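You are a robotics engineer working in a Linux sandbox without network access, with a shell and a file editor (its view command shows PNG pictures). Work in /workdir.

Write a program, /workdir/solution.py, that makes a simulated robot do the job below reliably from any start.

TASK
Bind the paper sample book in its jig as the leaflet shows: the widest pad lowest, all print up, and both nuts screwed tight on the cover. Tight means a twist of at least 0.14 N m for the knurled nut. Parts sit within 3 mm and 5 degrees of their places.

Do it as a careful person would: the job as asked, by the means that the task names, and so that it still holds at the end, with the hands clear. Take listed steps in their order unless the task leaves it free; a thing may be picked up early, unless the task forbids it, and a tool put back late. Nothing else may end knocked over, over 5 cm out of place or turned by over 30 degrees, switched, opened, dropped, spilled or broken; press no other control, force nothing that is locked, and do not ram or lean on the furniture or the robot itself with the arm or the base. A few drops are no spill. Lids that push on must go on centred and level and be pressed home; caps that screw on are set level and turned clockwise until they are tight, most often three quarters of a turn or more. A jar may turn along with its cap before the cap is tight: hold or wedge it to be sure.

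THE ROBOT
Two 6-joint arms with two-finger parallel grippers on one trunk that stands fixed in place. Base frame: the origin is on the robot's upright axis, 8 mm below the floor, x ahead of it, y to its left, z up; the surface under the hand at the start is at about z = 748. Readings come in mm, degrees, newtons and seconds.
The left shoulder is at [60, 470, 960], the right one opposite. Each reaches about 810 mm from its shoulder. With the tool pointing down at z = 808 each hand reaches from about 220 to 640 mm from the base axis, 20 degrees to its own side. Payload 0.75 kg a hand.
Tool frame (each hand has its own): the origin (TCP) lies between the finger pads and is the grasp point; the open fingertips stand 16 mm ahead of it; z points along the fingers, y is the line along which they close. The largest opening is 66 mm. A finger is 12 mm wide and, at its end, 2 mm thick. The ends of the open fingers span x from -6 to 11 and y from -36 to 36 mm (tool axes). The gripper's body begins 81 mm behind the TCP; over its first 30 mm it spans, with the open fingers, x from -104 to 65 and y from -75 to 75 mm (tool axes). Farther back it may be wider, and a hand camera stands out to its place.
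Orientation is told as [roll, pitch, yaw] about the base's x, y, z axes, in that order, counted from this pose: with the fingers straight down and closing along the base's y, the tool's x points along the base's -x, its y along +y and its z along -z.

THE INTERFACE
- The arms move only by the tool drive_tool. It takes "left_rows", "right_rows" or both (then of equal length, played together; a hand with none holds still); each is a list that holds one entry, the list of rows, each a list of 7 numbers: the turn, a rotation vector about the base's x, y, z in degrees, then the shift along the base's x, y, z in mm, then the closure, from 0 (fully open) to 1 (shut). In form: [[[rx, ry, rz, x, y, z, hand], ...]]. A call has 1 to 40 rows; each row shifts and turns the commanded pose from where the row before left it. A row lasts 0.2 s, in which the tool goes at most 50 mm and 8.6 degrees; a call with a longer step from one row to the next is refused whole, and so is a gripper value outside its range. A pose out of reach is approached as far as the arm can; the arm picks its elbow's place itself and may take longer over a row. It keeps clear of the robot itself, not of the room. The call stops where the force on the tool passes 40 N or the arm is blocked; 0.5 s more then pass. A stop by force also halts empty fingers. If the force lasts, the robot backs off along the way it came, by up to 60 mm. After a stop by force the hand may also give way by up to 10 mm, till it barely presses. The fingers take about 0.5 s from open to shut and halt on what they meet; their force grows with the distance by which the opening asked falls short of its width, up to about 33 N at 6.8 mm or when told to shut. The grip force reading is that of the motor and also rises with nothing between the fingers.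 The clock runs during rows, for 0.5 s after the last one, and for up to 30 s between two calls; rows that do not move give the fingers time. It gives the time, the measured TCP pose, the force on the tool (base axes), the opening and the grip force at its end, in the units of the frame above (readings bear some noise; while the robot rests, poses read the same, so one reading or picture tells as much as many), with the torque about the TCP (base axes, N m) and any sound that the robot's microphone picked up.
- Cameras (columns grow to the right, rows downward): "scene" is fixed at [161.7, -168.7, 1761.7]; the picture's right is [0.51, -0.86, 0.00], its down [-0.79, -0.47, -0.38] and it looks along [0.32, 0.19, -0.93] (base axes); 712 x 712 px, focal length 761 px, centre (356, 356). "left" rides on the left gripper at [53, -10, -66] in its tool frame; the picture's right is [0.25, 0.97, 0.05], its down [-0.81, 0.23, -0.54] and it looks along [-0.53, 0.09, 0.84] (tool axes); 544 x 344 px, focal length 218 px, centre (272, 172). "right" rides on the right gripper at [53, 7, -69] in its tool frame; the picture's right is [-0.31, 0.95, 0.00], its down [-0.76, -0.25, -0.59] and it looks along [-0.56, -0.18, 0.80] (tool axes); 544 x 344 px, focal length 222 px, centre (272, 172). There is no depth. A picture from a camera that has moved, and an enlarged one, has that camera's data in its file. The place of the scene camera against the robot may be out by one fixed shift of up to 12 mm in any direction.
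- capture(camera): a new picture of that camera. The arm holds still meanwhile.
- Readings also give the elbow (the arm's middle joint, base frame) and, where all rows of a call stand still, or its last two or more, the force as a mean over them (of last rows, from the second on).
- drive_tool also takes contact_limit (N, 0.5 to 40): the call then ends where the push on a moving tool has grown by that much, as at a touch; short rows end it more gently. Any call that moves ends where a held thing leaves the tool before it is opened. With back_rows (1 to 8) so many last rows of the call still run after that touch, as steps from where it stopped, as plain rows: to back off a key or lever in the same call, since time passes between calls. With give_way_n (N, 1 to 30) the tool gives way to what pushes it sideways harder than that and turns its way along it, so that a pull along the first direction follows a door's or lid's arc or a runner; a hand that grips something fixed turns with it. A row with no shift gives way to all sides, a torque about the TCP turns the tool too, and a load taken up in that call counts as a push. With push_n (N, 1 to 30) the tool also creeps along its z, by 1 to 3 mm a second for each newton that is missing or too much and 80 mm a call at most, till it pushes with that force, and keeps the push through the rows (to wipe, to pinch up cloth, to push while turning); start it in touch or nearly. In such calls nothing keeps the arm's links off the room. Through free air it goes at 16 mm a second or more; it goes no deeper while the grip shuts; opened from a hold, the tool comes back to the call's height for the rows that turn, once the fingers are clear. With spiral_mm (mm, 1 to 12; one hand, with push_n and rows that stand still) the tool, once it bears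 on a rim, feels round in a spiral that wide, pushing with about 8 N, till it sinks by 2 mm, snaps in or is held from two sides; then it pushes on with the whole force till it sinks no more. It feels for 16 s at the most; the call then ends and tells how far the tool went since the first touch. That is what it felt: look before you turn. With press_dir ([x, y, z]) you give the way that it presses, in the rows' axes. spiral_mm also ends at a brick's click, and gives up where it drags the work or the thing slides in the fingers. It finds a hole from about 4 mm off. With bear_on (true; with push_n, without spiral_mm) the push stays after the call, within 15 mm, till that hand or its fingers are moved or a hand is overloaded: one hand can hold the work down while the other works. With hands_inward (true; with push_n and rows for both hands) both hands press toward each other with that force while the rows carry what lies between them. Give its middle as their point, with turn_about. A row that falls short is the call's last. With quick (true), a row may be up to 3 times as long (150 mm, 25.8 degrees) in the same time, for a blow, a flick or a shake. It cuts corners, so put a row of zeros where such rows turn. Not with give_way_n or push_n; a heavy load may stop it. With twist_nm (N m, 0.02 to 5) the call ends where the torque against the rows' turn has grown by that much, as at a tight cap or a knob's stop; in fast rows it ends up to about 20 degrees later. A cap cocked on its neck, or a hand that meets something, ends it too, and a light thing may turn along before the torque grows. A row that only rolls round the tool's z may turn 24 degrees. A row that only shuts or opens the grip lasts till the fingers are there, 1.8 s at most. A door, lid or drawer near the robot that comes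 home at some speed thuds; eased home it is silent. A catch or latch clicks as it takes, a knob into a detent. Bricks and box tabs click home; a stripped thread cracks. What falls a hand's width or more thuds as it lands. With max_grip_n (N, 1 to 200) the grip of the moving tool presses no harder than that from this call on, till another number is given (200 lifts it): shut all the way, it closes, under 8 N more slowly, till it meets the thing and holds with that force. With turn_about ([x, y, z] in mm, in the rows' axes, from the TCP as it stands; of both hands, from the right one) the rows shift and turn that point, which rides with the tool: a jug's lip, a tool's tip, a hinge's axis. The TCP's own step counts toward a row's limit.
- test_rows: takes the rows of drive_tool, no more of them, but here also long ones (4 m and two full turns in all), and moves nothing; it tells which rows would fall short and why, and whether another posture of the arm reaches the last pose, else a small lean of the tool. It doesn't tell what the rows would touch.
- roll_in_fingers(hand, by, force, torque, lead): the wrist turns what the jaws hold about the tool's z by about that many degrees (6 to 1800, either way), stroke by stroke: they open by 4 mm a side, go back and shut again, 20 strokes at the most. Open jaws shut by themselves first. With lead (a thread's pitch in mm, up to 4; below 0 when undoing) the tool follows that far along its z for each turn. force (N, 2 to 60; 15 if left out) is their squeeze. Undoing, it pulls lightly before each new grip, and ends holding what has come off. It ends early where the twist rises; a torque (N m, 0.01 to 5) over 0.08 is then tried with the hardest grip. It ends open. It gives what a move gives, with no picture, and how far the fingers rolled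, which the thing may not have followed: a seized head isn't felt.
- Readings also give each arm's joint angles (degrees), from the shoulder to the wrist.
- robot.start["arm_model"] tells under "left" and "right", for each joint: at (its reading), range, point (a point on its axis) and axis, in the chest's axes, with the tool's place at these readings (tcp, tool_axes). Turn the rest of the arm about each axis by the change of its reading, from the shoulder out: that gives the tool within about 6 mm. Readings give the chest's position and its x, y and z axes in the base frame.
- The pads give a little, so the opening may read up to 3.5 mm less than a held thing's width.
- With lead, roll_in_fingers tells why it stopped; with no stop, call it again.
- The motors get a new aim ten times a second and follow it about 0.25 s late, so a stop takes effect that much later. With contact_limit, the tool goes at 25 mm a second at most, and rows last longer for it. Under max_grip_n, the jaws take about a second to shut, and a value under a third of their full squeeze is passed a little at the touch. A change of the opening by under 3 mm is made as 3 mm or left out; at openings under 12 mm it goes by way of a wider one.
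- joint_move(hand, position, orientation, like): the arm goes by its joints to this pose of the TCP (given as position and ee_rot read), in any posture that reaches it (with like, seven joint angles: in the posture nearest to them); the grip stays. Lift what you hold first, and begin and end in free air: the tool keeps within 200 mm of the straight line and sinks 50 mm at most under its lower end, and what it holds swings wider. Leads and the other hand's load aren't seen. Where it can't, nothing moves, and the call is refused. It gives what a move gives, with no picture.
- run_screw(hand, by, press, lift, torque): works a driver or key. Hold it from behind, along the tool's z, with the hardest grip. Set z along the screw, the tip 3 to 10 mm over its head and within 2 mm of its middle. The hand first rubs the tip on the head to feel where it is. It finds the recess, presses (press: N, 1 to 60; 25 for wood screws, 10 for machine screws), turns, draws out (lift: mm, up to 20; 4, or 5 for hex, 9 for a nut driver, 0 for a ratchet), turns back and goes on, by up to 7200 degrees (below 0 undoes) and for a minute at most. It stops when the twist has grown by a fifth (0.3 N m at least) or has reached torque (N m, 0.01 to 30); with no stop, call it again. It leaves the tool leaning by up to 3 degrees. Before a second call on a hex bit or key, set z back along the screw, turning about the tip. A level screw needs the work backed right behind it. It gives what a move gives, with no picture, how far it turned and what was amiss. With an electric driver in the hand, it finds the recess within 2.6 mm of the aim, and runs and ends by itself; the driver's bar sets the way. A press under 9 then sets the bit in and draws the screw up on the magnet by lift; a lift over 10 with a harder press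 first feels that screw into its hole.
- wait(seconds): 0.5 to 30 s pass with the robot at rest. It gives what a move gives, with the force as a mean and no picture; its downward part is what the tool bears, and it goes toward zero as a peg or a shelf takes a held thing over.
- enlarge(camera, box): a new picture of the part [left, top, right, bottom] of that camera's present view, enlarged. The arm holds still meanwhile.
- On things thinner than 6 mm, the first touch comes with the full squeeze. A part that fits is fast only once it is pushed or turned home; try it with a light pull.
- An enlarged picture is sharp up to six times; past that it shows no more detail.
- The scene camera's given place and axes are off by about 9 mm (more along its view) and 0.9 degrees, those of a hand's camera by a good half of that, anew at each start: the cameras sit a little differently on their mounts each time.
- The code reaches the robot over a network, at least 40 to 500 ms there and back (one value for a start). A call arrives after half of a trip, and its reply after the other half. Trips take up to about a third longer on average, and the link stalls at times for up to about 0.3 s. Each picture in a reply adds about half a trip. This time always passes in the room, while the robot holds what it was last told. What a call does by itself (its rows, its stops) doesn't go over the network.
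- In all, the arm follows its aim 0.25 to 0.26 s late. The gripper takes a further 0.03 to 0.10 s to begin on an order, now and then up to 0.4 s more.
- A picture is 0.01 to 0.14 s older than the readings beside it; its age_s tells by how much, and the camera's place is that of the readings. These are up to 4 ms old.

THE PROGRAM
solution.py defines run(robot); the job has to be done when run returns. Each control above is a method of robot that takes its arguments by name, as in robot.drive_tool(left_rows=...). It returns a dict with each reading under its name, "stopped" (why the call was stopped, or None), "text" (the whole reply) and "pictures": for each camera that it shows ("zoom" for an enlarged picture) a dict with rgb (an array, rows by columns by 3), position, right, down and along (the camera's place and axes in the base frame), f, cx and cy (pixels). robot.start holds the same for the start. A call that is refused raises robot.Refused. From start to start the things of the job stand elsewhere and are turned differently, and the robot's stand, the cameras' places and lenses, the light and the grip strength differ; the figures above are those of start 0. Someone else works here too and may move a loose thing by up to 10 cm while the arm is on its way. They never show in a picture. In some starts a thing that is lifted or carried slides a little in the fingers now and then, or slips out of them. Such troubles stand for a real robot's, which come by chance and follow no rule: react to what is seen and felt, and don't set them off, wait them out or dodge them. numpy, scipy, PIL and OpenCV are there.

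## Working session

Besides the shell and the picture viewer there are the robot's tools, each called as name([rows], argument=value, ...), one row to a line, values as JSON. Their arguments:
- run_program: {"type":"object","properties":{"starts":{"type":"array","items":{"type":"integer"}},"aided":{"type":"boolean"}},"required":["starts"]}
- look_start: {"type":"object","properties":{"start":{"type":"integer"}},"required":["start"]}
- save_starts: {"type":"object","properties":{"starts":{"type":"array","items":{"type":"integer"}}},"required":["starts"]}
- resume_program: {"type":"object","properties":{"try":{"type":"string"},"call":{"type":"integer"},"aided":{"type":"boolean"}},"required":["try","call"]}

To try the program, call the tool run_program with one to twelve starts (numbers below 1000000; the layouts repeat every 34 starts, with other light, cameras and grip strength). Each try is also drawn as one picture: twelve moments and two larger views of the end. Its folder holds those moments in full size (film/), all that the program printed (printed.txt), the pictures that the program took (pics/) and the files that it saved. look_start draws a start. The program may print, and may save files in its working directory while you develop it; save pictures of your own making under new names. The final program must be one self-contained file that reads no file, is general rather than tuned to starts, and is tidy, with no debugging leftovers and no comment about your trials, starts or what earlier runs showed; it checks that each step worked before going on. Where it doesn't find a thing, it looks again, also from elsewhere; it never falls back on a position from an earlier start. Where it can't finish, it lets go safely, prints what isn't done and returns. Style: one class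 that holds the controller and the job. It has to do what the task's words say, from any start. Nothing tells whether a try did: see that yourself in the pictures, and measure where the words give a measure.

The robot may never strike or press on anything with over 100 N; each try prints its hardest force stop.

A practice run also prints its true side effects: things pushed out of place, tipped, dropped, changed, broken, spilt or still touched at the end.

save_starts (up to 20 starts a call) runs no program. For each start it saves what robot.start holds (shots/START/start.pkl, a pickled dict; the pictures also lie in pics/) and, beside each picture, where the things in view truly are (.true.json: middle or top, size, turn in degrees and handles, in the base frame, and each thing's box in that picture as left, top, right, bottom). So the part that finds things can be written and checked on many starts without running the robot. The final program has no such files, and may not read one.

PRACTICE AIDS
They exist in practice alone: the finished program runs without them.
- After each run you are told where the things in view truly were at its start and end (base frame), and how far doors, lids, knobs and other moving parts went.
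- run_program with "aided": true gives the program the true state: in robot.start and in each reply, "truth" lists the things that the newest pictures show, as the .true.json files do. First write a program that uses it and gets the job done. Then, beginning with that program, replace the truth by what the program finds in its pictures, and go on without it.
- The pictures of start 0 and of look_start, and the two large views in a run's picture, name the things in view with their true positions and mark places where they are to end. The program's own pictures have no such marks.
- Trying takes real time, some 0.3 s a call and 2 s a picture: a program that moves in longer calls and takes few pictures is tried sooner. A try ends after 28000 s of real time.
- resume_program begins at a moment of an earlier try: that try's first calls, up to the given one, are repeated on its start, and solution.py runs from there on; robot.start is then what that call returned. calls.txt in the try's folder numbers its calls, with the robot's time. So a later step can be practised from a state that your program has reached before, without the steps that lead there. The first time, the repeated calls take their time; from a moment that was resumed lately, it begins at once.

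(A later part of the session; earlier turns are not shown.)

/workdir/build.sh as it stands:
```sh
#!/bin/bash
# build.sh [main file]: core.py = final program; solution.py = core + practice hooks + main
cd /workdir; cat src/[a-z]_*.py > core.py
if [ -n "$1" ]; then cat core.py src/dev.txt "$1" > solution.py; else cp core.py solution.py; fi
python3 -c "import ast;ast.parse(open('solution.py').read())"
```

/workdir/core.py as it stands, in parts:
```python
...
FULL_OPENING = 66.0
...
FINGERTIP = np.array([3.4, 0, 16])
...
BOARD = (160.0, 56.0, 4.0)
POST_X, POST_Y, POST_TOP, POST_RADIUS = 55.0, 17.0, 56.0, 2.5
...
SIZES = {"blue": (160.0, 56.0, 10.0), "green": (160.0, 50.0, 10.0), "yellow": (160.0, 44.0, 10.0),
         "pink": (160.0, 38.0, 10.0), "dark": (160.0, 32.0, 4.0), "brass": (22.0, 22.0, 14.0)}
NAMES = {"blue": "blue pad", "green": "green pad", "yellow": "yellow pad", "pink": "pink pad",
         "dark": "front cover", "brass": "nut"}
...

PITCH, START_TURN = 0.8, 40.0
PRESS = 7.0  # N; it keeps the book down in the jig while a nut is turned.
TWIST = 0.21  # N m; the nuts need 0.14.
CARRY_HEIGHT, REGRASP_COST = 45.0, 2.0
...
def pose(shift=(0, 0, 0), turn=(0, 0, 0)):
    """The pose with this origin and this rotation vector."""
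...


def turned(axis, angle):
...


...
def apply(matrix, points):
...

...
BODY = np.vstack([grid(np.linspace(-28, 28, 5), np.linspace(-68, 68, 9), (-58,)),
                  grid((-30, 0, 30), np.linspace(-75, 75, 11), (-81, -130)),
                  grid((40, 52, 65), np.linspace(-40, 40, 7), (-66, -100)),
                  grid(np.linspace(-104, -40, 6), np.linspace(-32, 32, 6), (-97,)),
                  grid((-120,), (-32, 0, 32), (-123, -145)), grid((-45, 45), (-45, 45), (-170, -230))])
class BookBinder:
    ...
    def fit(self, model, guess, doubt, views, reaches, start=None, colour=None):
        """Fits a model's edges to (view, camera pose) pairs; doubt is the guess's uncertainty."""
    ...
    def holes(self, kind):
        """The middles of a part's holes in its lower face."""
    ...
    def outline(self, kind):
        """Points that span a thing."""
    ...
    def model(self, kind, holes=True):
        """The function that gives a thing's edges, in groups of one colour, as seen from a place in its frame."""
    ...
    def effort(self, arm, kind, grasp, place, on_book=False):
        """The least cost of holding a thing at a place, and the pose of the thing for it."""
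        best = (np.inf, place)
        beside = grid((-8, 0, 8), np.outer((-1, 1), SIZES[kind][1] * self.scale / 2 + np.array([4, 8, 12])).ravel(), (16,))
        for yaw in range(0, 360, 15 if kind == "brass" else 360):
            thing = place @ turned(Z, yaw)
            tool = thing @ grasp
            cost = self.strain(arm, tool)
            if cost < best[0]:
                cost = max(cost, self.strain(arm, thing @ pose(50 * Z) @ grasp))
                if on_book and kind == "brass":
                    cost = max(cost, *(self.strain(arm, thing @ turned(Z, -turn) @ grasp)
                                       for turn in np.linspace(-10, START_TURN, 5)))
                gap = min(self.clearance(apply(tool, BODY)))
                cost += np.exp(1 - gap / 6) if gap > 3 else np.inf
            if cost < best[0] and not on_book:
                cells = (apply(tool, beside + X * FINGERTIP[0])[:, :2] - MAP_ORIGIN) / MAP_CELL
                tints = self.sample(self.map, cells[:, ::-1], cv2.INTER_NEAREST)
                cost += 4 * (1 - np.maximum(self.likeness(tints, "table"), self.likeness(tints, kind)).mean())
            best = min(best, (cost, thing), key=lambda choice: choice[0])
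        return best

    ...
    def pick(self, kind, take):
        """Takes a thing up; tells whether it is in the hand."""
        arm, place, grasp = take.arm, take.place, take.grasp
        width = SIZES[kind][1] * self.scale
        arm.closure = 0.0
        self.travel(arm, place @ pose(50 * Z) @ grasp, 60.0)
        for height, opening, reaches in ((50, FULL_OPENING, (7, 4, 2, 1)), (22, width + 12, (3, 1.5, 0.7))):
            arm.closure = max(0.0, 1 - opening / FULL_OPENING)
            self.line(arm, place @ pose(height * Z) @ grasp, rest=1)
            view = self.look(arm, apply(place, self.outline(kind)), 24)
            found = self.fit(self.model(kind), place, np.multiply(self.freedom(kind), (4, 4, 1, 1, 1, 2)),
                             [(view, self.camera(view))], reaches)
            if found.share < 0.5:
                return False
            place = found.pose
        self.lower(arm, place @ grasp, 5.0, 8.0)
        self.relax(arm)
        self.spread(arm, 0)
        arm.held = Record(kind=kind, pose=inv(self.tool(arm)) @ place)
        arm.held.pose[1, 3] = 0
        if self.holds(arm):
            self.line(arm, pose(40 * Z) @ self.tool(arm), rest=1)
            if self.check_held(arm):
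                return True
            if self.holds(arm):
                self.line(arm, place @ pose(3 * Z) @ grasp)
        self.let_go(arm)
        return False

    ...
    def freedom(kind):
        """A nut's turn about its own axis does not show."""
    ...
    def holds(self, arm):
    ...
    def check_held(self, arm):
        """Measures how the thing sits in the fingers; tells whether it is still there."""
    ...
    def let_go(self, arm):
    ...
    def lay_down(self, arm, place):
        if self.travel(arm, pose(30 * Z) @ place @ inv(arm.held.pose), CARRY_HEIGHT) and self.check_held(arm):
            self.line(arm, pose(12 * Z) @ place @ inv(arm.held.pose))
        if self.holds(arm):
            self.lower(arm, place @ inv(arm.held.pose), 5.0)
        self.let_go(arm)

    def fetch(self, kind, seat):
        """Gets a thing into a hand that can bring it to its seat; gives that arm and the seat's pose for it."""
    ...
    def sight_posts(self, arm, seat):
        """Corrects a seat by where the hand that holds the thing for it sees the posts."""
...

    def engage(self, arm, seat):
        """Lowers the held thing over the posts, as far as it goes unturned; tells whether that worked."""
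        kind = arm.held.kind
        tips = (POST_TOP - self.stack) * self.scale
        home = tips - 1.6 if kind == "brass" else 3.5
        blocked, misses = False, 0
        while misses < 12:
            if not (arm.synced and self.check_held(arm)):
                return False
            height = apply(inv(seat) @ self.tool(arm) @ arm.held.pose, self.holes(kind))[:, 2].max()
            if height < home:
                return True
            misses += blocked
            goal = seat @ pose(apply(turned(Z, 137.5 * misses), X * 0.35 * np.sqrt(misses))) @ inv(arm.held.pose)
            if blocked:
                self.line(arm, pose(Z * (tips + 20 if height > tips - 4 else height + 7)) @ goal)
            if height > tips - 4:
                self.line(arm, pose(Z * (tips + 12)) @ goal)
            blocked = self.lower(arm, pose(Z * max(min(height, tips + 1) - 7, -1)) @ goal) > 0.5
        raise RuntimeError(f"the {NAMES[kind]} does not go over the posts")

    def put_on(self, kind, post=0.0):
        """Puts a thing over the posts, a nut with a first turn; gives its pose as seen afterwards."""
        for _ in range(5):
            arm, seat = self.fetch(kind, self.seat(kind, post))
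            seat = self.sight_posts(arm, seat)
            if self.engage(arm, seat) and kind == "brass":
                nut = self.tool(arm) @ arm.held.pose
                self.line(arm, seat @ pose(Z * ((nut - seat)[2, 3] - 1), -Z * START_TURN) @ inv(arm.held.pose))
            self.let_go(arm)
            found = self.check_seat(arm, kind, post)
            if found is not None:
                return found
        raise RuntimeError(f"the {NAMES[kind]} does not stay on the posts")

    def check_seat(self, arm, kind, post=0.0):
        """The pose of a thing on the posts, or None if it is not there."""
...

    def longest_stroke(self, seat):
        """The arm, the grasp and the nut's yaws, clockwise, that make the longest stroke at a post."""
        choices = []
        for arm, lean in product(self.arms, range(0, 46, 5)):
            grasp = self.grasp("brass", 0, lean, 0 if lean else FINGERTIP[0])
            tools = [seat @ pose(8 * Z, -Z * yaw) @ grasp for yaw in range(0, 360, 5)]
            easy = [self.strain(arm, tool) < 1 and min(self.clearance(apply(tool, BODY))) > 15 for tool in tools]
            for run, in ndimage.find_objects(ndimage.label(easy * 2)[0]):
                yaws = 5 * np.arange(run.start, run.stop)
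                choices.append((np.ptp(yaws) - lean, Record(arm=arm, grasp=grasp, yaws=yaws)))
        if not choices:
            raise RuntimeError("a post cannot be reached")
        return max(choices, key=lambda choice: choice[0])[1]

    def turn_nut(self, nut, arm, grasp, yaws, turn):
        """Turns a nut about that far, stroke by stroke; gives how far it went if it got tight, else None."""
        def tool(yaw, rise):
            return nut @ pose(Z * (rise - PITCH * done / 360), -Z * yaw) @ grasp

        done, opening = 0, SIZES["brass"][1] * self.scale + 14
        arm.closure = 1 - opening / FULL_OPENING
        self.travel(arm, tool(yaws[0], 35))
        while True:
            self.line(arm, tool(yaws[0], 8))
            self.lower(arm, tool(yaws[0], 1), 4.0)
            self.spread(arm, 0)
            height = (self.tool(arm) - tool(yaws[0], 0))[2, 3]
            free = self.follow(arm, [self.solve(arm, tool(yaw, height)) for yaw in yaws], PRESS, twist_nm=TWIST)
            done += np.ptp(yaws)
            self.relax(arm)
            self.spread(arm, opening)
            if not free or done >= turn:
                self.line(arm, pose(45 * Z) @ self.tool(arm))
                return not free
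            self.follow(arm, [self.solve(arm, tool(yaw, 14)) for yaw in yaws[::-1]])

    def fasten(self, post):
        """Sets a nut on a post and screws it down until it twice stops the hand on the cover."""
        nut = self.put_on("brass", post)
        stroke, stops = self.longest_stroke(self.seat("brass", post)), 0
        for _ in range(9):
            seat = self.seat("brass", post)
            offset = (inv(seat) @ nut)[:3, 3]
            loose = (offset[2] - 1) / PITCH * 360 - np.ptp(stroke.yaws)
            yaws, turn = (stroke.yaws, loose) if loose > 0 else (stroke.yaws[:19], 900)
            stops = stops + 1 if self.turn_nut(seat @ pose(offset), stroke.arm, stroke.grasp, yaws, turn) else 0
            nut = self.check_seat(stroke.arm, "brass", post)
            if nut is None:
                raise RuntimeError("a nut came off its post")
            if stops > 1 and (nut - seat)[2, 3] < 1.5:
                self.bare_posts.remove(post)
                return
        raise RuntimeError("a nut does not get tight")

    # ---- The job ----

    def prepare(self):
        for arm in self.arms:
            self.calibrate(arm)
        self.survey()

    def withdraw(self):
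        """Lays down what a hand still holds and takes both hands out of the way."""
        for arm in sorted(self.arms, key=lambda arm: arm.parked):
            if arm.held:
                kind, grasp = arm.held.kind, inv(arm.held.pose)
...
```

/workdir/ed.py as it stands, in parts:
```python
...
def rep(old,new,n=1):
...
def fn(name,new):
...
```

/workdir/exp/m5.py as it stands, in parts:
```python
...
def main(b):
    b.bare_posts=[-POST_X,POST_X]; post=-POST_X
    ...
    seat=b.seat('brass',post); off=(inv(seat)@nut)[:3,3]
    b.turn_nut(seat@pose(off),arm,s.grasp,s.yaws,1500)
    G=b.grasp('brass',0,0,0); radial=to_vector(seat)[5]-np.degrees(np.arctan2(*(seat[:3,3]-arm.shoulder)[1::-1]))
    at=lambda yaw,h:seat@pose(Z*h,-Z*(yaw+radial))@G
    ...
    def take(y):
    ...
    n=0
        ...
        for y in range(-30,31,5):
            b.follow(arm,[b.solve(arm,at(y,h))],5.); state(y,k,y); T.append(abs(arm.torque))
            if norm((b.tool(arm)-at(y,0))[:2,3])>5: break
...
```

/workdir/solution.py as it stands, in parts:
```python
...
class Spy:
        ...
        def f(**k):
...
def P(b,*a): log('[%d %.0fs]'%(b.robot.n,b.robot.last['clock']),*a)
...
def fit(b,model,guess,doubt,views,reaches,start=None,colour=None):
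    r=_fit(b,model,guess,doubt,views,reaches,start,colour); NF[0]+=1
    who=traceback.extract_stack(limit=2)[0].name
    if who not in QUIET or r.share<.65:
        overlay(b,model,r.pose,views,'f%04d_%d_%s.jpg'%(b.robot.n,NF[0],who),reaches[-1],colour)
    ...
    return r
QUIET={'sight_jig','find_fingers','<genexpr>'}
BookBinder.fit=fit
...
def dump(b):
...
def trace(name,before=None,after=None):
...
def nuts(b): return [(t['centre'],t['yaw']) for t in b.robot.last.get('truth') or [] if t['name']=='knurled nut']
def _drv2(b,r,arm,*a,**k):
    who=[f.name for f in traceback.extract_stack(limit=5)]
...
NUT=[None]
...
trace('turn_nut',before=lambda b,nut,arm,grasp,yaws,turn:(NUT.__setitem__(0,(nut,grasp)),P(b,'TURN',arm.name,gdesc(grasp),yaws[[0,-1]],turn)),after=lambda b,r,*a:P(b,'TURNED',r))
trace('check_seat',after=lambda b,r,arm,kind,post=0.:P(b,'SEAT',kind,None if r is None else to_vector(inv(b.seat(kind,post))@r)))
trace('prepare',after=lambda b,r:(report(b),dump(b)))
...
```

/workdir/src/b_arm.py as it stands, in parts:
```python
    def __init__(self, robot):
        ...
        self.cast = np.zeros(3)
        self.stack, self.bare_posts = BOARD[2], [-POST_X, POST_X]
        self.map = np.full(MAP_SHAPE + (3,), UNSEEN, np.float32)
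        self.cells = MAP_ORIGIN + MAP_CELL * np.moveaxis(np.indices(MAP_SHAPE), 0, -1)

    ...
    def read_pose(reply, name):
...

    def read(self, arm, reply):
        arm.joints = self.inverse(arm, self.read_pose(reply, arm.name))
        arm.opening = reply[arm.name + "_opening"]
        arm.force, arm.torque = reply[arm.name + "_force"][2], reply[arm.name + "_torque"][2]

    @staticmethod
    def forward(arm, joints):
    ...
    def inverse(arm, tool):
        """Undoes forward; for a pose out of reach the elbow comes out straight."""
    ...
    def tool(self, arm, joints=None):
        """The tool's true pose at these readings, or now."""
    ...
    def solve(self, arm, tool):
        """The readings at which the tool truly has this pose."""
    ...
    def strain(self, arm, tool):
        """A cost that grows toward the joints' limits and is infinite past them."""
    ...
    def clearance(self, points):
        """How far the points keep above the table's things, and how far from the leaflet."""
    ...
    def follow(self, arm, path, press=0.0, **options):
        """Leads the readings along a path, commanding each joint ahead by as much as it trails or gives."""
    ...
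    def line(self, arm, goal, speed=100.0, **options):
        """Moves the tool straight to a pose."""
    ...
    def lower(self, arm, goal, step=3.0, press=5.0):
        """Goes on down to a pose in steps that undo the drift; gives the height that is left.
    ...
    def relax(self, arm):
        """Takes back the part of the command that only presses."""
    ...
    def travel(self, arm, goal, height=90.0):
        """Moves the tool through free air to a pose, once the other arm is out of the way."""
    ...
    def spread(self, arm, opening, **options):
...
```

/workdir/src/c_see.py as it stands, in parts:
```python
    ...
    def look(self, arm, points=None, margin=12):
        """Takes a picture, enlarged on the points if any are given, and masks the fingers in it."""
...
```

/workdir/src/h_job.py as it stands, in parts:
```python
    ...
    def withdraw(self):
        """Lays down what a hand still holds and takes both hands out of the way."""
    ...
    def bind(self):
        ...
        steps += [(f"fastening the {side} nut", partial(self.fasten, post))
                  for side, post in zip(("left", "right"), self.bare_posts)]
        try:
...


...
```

View /workdir/pics/a.png

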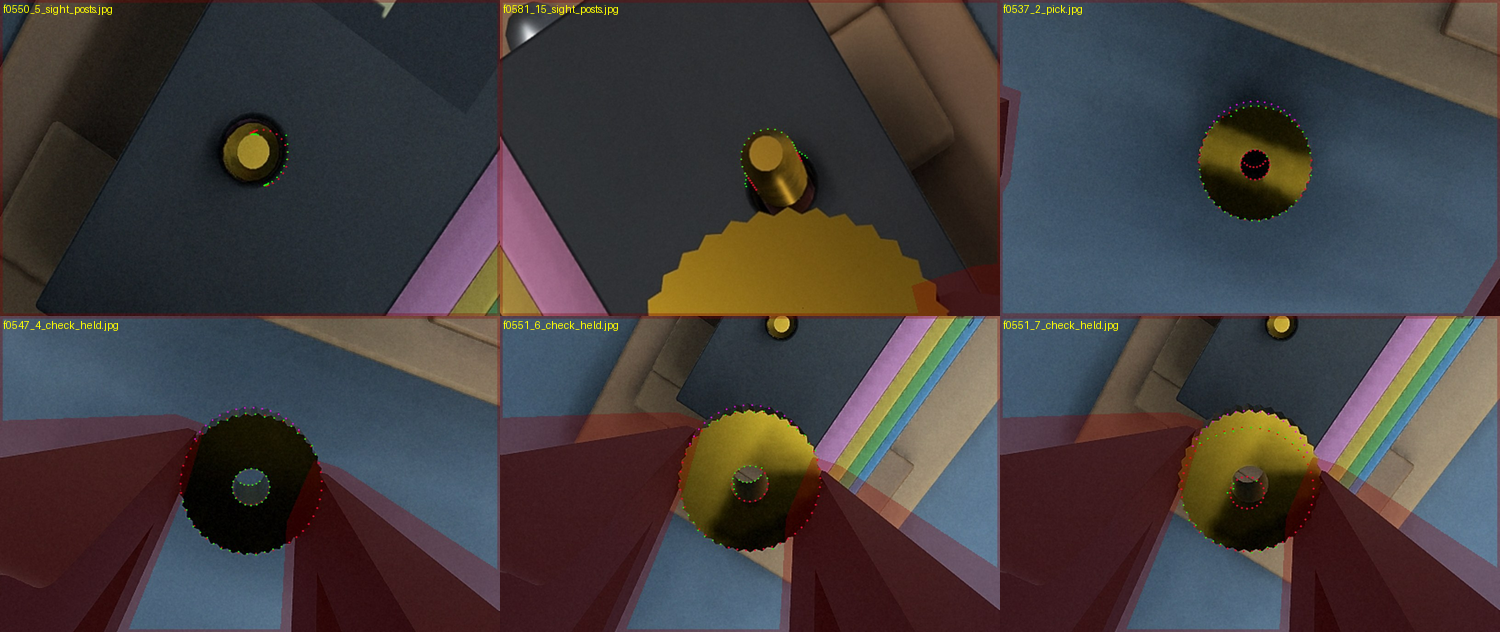

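```bash
cd /workdir; cat > /tmp/e4.py <<'EOF'
import sys; sys.path.insert(0,'/workdir')
from ed import *
rep('''                if on_book and kind == "brass":
                    cost = max(cost, *(self.strain(arm, thing @ turned(Z, -turn) @ grasp)
                                       for turn in np.linspace(-10, START_TURN, 5)))
''','')
rep("PITCH, START_TURN = 0.8, 40.0","PITCH = 0.8")
fn('put_on','''
    def put_on(self, kind, post=0.0):
        """Puts a thing over the posts; gives its pose as seen afterwards."""
        for _ in range(5):
            arm, seat = self.fetch(kind, self.seat(kind, post))
            self.engage(arm, seat)
            self.let_go(arm)
            found = self.check_seat(arm, kind, post)
            if found is not None:
                return found
        raise RuntimeError(f"the {NAMES[kind]} does not stay on the posts")
''')
fn('engage','''
    def engage(self, arm, seat):
        """Lowers the held thing over the posts, as far as it goes unturned, unless it is lost on the way."""
        kind, seat = arm.held.kind, self.sight_posts(arm, seat)
        tips = (POST_TOP - self.stack) * self.scale
        blocked, misses = False, 0
        while self.holds(arm):
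            self.measure_held(arm)
            height = apply(inv(seat) @ self.tool(arm) @ arm.held.pose, self.holes(kind))[:, 2].max()
            if height < (tips - 1.8 if kind == "brass" else 3.5):
                return
            misses += blocked
            if misses > 12:
                raise RuntimeError(f"the {NAMES[kind]} does not go over the posts")
            goal = seat @ pose(apply(turned(Z, 137.5 * misses), X * 0.35 * np.sqrt(misses))) @ inv(arm.held.pose)
            if blocked:
                self.line(arm, pose(Z * (tips + 20 if height > tips - 4 or not arm.synced else height + 7)) @ goal)
            if not arm.synced:
                self.travel(arm, pose(Z * (tips + 20)) @ goal, CARRY_HEIGHT)
                height = tips
            if height > tips - 4:
                self.line(arm, pose(Z * (tips + 12)) @ goal)
            blocked = self.lower(arm, pose(Z * max(min(height, tips + 1) - 7, -1)) @ goal) > 0.5
''')
fn('check_held','''
    def measure_held(self, arm):
        """Measures how the thing sits in the fingers; tells whether that worked."""
        held = arm.held
        views = [(self.look(arm, apply(self.tool(arm) @ held.pose, self.outline(held.kind)), 24), arm.mount @ arm.mount_error)]
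        doubt = np.multiply(self.freedom(held.kind), (5, 1, 3, 3, 5, 1))
        found = max((self.fit(self.model(held.kind), held.pose, doubt, views, reaches)
                     for reaches in ((2, 1, 0.5), (10, 6, 3, 1.5, 1, 0.5))), key=lambda found: found.hits)
        if found.share > 0.45:
            held.pose = found.pose
        return found.share > 0.45
''')
rep('''            if self.check_held(arm):
                return True
''','''            if self.holds(arm) and self.measure_held(arm):
                return True
''')
rep("CARRY_HEIGHT) and self.check_held(arm):\n","CARRY_HEIGHT):\n            self.measure_held(arm)\n")
rep("for arm, lean in product(self.arms, range(0, 46, 5)):","for arm, lean in product(self.arms, range(0, -41, -5)):")
rep("np.ptp(yaws) - lean, Record","np.ptp(yaws) + lean, Record")
rep('''    who=traceback.extract_stack(limit=2)[0].name
''','''    who=[f.name for f in traceback.extract_stack(limit=4)[:-1] if f.name not in('<genexpr>','g')][-1]
    kind='post' if who=='sight_posts' else 'brass' if getattr(model,'__name__','')=='nut' else None
    if kind: pickle.dump(dict(kind=kind,who=who,posts=getattr(model,'keywords',None),scale=b.scale,stack=b.stack,guess=guess,doubt=doubt,reaches=reaches,start=start,result=r.pose,truth=b.robot.truth,
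        views=[(dict(rgb=v.rgb.astype(np.uint8),free=v.free,focal=v.focal,centre=v.centre),c) for v,c in views]),open('d%04d_%s.pkl'%(b.robot.n,who),'wb'))
''')
rep("QUIET={'sight_jig','find_fingers','<genexpr>'}","QUIET={'sight_jig','find_fingers'}")
EOF
python3 /tmp/e4.py; sed -i 's/radial=to_vector(seat)\[5\]-/radial=180+to_vector(seat)[5]-/; s/s.yaws,1500)/s.yaws,1500); P(b,"----")/' exp/m5.py; sed -i 's/state(y,k,y); T.append/state(y,k,y) if abs(arm.torque)>.085 else 0; T.append/' exp/m5.py; ./build.sh exp/m5.py
```

```text
(no output)
```

resume_program(try="021_start7", call=528, aided=true)

```text
start 7: the program ran to its end; ended at 1341 s after 434 calls; force stops 0; side effects: none; picture: runs/028_start7/film.png
truly, at the start (base frame, mm): sample pad middle [342.0, 39.0, 744.0], turned 61.0 degrees; sample pad middle [392.0, 264.0, 757.0], turned 99.0 degrees; sample pad middle [641.0, 364.0, 744.0], turned -81.0 degrees; sample pad middle [439.0, -324.0, 753.0], turned -138.0 degrees; front cover middle [546.0, -44.0, 741.0], turned 77.0 degrees; knurled nut middle [391.0, 6.0, 746.0], turned 143.0 degrees; knurled nut middle [606.0, -271.0, 746.0], turned 52.0 degrees; paper rest middle [448.0, 324.0, 745.0], turned -88.0 degrees; back board middle [462.0, 41.0, 774.0], turned -91.0 degrees; paper rest middle [429.0, -216.0, 745.0], turned -125.0 degrees; leaflet middle [722.0, 27.0, 873.0], turned -92.0 degrees
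truly, at the end (base frame, mm): sample pad middle [462.0, 41.0, 755.0], turned -91.0 degrees; sample pad middle [465.0, 41.0, 765.0], turned -92.0 degrees; sample pad middle [468.0, 41.0, 775.0], turned -92.0 degrees; sample pad middle [470.0, 40.0, 784.0], turned -92.0 degrees; front cover middle [473.0, 41.0, 791.0], turned -91.0 degrees; knurled nut middle [480.0, 93.0, 799.0], turned -2.0 degrees; knurled nut middle [606.0, -271.0, 746.0], turned 52.0 degrees; back board middle [462.0, 41.0, 774.0], turned -91.0 degrees; leaflet middle [722.0, 27.0, 873.0], turned -92.0 degrees; paper rest middle [448.0, 324.0, 745.0], turned -88.0 degrees; paper rest middle [431.0, -214.0, 745.0], turned -125.0 degrees; dinosaur skull middle [444.0, -568.0, 766.0], turned -119.0 degrees; horn piece middle [399.0, -650.0, 771.0], turned -119.0 degrees; neck frill middle [476.0, -626.0, 782.0], turned -119.0 degrees; small leg frame middle [524.0, -653.0, 795.0], turned -119.0 degrees; leg holder middle [500.0, -639.0, 746.0], turned -119.0 degrees
```

```bash
cd /workdir; sed -n '/SEAT/,$p' $(./L)/log.txt | grep -v "   nut " | cut -c1-130 | tail -90
```

```text
[571 753s] SEAT brass [ 0.46  0.93  5.07 -0.47 -0.66 -0.04]
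[571 753s] TURN left lean 0 e 3 flip 0 [325 660] 1500
[624 941s] TURNED False
[624 941s] ----
[636 960s]     0 -5 at -4 [-0.01  0.95 -3.58] 1.8 0.09 19.9 29.7 lag6 -0.46
[638 962s]     0 5 at 5 [ 0.19  1.09 -3.48] 3.1 0.11 19.9 30.0 lag6 -0.32
[647 971s] [([480.0, 93.0, 801.0], -139.0), ([606.0, -271.0, 746.0], 52.0)]
[669 996s] [([480.0, 93.0, 801.0], 160.0), ([606.0, -271.0, 746.0], 52.0)]
[692 1021s] [([480.0, 94.0, 800.0], 99.0), ([606.0, -271.0, 746.0], 52.0)]
[715 1047s] [([480.0, 93.0, 800.0], 36.0), ([606.0, -271.0, 746.0], 52.0)]
[729 1064s]     4 5 at 6 [ 0.4   0.98 -0.59] 7.1 0.09 19.9 30.0 lag6 -0.43
[738 1073s] [([480.0, 94.0, 800.0], -25.0), ([606.0, -271.0, 746.0], 52.0)]
[761 1100s] [([480.0, 93.0, 800.0], -87.0), ([606.0, -271.0, 746.0], 52.0)]
[783 1124s] [([480.0, 93.0, 800.0], -147.0), ([606.0, -271.0, 746.0], 52.0)]
[804 1148s] [([480.0, 93.0, 800.0], 153.0), ([606.0, -271.0, 746.0], 52.0)]
[827 1173s] [([480.0, 93.0, 800.0], 92.0), ([606.0, -271.0, 746.0], 52.0)]
[837 1186s]     9 -15 at -14 [-0.03  0.64 -1.79] 8.1 0.09 19.9 29.9 lag6 -0.47
[838 1187s]     9 -10 at -10 [ 0.12  0.9  -1.8 ] 11.0 0.09 19.9 30.3 lag6 -0.43
[839 1188s]     9 -5 at -5 [-0.    0.95 -1.78] 9.2 0.1 19.9 29.3 lag6 -0.18
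[842 1192s]     9 10 at 10 [ 0.32  0.98 -1.89] 6.5 0.13 19.9 30.0 lag6 -0.12
[843 1193s]     9 15 at 15 [ 0.47  1.05 -1.79] 4.1 0.16 19.9 29.9 lag6 -0.17
[844 1194s]     9 20 at 20 [ 0.52  1.1  -1.8 ] 4.0 0.13 19.9 30.1 lag6 0.00
[845 1195s]     9 25 at 25 [ 0.69  0.93 -2.  ] 10.8 0.17 19.9 29.9 lag6 -0.09
[846 1196s]     9 30 at 30 [ 0.87  1.03 -1.7 ] 3.3 0.21 19.9 29.9 lag6 0.31
[850 1199s] [([480.0, 93.0, 800.0], 34.0), ([606.0, -271.0, 746.0], 52.0)]
[858 1210s]     10 -25 at -25 [ 0.05 -0.01 -1.89] 6.2 0.23 19.9 30.3 lag6 0.27
[859 1211s]     10 -20 at -20 [ 0.35  0.17 -1.8 ] 2.6 0.25 19.9 30.5 lag6 0.44
[860 1212s]     10 -15 at -15 [ 0.07  0.24 -1.9 ] 3.4 0.28 19.9 30.0 lag6 0.42
[861 1213s]     10 -10 at -10 [ 0.02  0.4  -2.39] 6.9 0.24 19.9 29.8 lag6 0.27
[862 1214s]     10 -5 at -5 [ 0.59  0.24 -2.4 ] 3.8 0.21 20.3 29.9 lag6 0.22
[863 1215s]     10 0 at 0 [ 0.58  0.47 -2.5 ] 4.0 0.12 20.3 30.1 lag6 -0.18
[864 1216s]     10 5 at 5 [ 0.59  0.58 -2.5 ] -0.5 0.12 19.9 29.8 lag6 -0.15
[865 1217s]     10 10 at 10 [ 0.61  0.68 -2.9 ] 3.7 0.09 19.9 30.7 lag6 -0.45
[866 1218s]     10 15 at 15 [ 0.76  0.75 -3.  ] -1.5 0.2 19.9 29.5 lag6 -0.06
[867 1219s]     10 20 at 19 [ 0.72  1.   -2.99] 0.1 0.29 19.9 29.5 lag6 0.56
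[868 1220s]     10 25 at 24 [ 0.78  1.23 -3.2 ] 1.5 0.26 19.9 30.4 lag6 0.50
[869 1222s]     10 30 at 30 [ 0.66  1.43 -2.89] 0.6 0.21 20.3 30.1 lag6 0.39
[873 1225s] [([480.0, 93.0, 800.0], 15.0), ([606.0, -271.0, 746.0], 52.0)]
[881 1235s]     11 -25 at -25 [ 0.05  0.19 -1.49] 7.5 0.14 20.3 30.1 lag6 -0.09
[882 1236s]     11 -20 at -20 [ 0.65  0.17 -1.4 ] 1.2 0.13 19.9 30.0 lag6 -0.37
[883 1238s]     11 -15 at -15 [-0.63  1.04 -1.68] 3.8 0.12 19.9 30.4 lag6 -0.11
[884 1239s]     11 -10 at -10 [-0.08  0.9  -1.89] 7.3 0.18 19.9 30.4 lag6 0.25
[885 1240s]     11 -5 at -5 [ 0.09  1.05 -2.19] 6.7 0.24 19.9 29.4 lag6 0.49
[886 1241s]     11 0 at -0 [ 0.18  1.27 -2.29] 1.2 0.24 20.3 30.3 lag6 0.49
[887 1242s]     11 5 at 5 [ 0.49  1.29 -2.29] -0.4 0.18 20.3 30.3 lag6 0.08
[888 1243s]     11 10 at 10 [ 0.61  1.28 -2.59] 5.2 0.12 19.9 29.8 lag6 -0.02
[889 1244s]     11 15 at 15 [ 0.37  1.55 -1.98] 0.5 0.12 19.9 29.8 lag6 -0.08
[890 1245s]     11 20 at 20 [ 0.82  1.3  -2.09] 2.0 0.19 19.9 29.7 lag6 0.25
[891 1246s]     11 25 at 24 [ 0.99  1.33 -2.09] 0.1 0.3 19.9 29.8 lag6 0.70
[892 1247s]     11 30 at 29 [ 0.97  1.53 -1.99] -2.3 0.25 19.9 30.0 lag6 0.64
[896 1250s] [([480.0, 94.0, 800.0], 13.0), ([606.0, -271.0, 746.0], 52.0)]
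   !! 902 drive_tool stopped in row 6 (left hand): the torque grew by the amount asked; the commanded pose is now the measured one
[902 1260s]     twist 0.1 False at -10 [1.02 2.39 0.21] 0.4 -0.15 19.9 29.8 lag6 0.00
[906 1263s] [([480.0, 94.0, 800.0], 13.0), ([606.0, -271.0, 746.0], 52.0)]
[914 1276s]     twist 0.14 True at 18 [ 1.3   6.   -3.44] 11.5 0.27 19.5 29.9 lag6 1.34
[918 1279s] [([479.0, 93.0, 799.0], 12.0), ([606.0, -271.0, 746.0], 52.0)]
[925 1291s]     twist 0.18 True at 19 [ 0.61  0.9  -3.5 ] 3.6 0.16 20.3 30.4 lag6 1.00
[929 1295s] [([480.0, 93.0, 799.0], 1.0), ([606.0, -271.0, 746.0], 52.0)]
[936 1306s]     twist 0.22 True at 19 [ 0.91  0.3  -3.4 ] 9.7 0.08 20.3 30.3 lag6 0.52
[940 1309s] [([480.0, 93.0, 799.0], 0.0), ([606.0, -271.0, 746.0], 52.0)]
[947 1321s]     twist 0.26 True at 19 [ 0.52  1.   -2.09] 12.2 0.11 20.3 29.8 lag6 0.68
[951 1324s] [([480.0, 93.0, 799.0], -1.0), ([606.0, -271.0, 746.0], 52.0)]
[958 1337s]     twist 0.3 True at 19 [ 0.11  1.4  -2.7 ] 4.7 0.18 20.3 30.0 lag6 0.89
[962 1340s] [([480.0, 93.0, 799.0], -2.0), ([606.0, -271.0, 746.0], 52.0)]
[962 1340s] end cpu 5
```

```bash
cd /workdir
cat > /tmp/e5.py <<'EOF'
import sys; sys.path.insert(0,'/workdir')
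from ed import *
fn('read','''
    def read(self, arm, reply):
        tool = self.read_pose(reply, arm.name)
        arm.joints, arm.opening = self.inverse(arm, tool), reply[arm.name + "_opening"]
        arm.force, arm.torque = reply[arm.name + "_force"][2], -tool[:3, 2] @ reply[arm.name + "_torque"]
''')
fn('turn_nut','''
    def turn_nut(self, arm, tools, steps, **options):
        """Grips a nut and leads it through these poses of the tool; gives the twist after each step."""
        opening = SIZES["brass"][1] * self.scale + 14
        arm.closure = 1 - opening / FULL_OPENING
        self.travel(arm, pose(22 * Z) @ tools[0])
        self.line(arm, pose(12 * Z) @ tools[0])
        if self.lower(arm, pose(2 * Z) @ tools[0], 4.0) > 1.5:
            return []
        self.spread(arm, 0)
        sunk, twists = pose(Z * (self.tool(arm) - tools[0])[2, 3]), []
        for step in np.array_split(sunk @ tools, steps):
            if not self.follow(arm, [self.solve(arm, tool) for tool in step], PRESS, **options):
                break
            twists.append(-arm.torque / step[-1][2, 2])
            if norm((self.tool(arm) - step[-1])[:2, 3]) > 4.5:
                break
        self.relax(arm)
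        self.spread(arm, opening)
        return twists
''')
fn('fasten','''
    def fasten(self, post):
        """Sets a nut on a post, runs it down in long strokes and tightens it in short ones."""
        nut = self.put_on("brass", post)
        arm, hold = self.longest_stroke(self.seat("brass", post))
        middle, firm = max(len(hold) // 2, 6), 0
        for _ in range(10):
            seat = self.seat("brass", post)
            offset = (inv(seat) @ nut)[:3, 3]
            if offset[2] > 1.2:
                while offset[2] > 0.7:
                    count = min(len(hold), int((offset[2] - 0.55) / PITCH * 360 / YAW_STEP))
                    if not self.turn_nut(arm, seat @ pose(offset) @ hold[:count], 1, twist_nm=SEATING_TWIST):
                        break
                    offset[2] -= PITCH * count * YAW_STEP / 360
            elif firm >= FIRM_READINGS:
                return
            else:
                for _ in range(8):
                    twists = self.turn_nut(arm, seat @ pose(offset) @ hold[middle - 6:middle + 7], 6)
                    firm += sum(twist > FIRM_TWIST for twist in twists)
                    if firm >= FIRM_READINGS:
                        break
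            self.line(arm, pose(40 * Z) @ self.tool(arm))
            nut = self.check_seat(arm, "brass", post)
            if nut is None:
                raise RuntimeError("a nut came off its post")
        raise RuntimeError("a nut does not get tight")
''')
fn('longest_stroke','''
    def longest_stroke(self, seat):
        """The arm that can turn a nut farthest in one grip, and its tool's poses in the nut's seat, clockwise."""
        choices = []
        for arm, lean in product(self.arms, range(0, 41, 5)):
            grasp = self.grasp("brass", 0, -lean, 0)
            hold = np.array([turned(Z, -yaw) @ grasp for yaw in range(0, 720, YAW_STEP)])
            easy = [self.strain(arm, tool) < 1 and min(self.clearance(apply(tool, BODY))) > 15
                    for tool in seat @ pose(10 * Z) @ hold]
            choices += [(len(hold[run]) * YAW_STEP - lean, arm, hold[run])
                        for run in ndimage.find_objects(ndimage.label(easy)[0]) if len(hold[run]) > 6]
        if not choices:
            raise RuntimeError("a post cannot be reached")
        return max(choices, key=lambda choice: choice[0])[1:]
''')
rep("PITCH = 0.8","PITCH, YAW_STEP = 0.8, 5")
rep("TWIST = 0.21  # N m; the nuts need 0.14.","# The nuts need 0.14 N m; the wrist's friction adds about 0.04 to a reading.\nSEATING_TWIST, FIRM_TWIST, FIRM_READINGS = 0.1, 0.2, 4")
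rep("        self.stack, self.bare_posts = BOARD[2], [-POST_X, POST_X]\n","        self.stack = BOARD[2]\n")
rep('''zip(("left", "right"), self.bare_posts)''','''(("left", -POST_X), ("right", POST_X))''')
s=open('/workdir/src/dev.txt').read()
a=s.index('def _drv2'); b=s.index("trace('check_seat'")
s=s[:a]+'''NUT=[None,[]]
def _drv2(b,r,arm,*a,**k):
    who=[f.name for f in traceback.extract_stack(limit=5)]
    if 'turn_nut' in who and who[2] in('spread','follow') and 'line' not in who and 'cross' not in who:
        T=NUT[0]; c=apply(T[0],FINGERTIP); e=apply(b.tool(arm),FINGERTIP)-c
        NUT[1].append('[%.1f %.1f %.1f F%.0f T%.2f]'%(*e,arm.force,arm.torque))
trace('drive',after=_drv2)
def _t0(b,arm,tools,steps,**k): NUT[:]=tools,[]
trace('turn_nut',before=_t0,after=lambda b,r,arm,tools,steps,**k:P(b,'TURN',arm.name[0],'lean %.0f n %d'%(np.degrees(np.arccos(-tools[0][2,2]*.999999)),len(tools)),len(r),*NUT[1]))
'''+s[b:]
open('/workdir/src/dev.txt','w').write(s)
EOF
python3 /tmp/e5.py; cat > exp/m4.py <<'EOF'
RESUME=('021_start7',528)
def main(b):
    b.fasten(POST_X); b.fasten(-POST_X); b.withdraw()
EOF
./build.sh exp/m4.py
```

```text
(no output)
```

resume_program(try="021_start7", call=528, aided=true)

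```text
start 7: the program ran to its end; ended at 1778 s after 585 calls; force stops 0; side effects: none; picture: runs/029_start7/film.png
truly, at the start (base frame, mm): sample pad middle [342.0, 39.0, 744.0], turned 61.0 degrees; sample pad middle [392.0, 264.0, 757.0], turned 99.0 degrees; sample pad middle [641.0, 364.0, 744.0], turned -81.0 degrees; sample pad middle [439.0, -324.0, 753.0], turned -138.0 degrees; front cover middle [546.0, -44.0, 741.0], turned 77.0 degrees; knurled nut middle [391.0, 6.0, 746.0], turned 143.0 degrees; knurled nut middle [606.0, -271.0, 746.0], turned 52.0 degrees; paper rest middle [448.0, 324.0, 745.0], turned -88.0 degrees; back board middle [462.0, 41.0, 774.0], turned -91.0 degrees; paper rest middle [429.0, -216.0, 745.0], turned -125.0 degrees; leaflet middle [722.0, 27.0, 873.0], turned -92.0 degrees
truly, at the end (base frame, mm): sample pad middle [461.0, 40.0, 755.0], turned -91.0 degrees; sample pad middle [465.0, 41.0, 765.0], turned -91.0 degrees; sample pad middle [468.0, 41.0, 775.0], turned -91.0 degrees; sample pad middle [470.0, 41.0, 784.0], turned -91.0 degrees; front cover middle [473.0, 41.0, 791.0], turned -91.0 degrees; knurled nut middle [477.0, -13.0, 799.0], turned 32.0 degrees; knurled nut middle [479.0, 93.0, 799.0], turned 20.0 degrees; dinosaur skull middle [444.0, -568.0, 766.0], turned -119.0 degrees; horn piece middle [399.0, -650.0, 771.0], turned -119.0 degrees; neck frill middle [476.0, -626.0, 782.0], turned -119.0 degrees; small leg frame middle [524.0, -653.0, 795.0], turned -119.0 degrees; leg holder middle [500.0, -639.0, 746.0], turned -119.0 degrees; paper rest middle [448.0, 324.0, 745.0], turned -88.0 degrees; large leg frame middle [573.0, -679.0, 800.0], turned -119.0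 degrees
```

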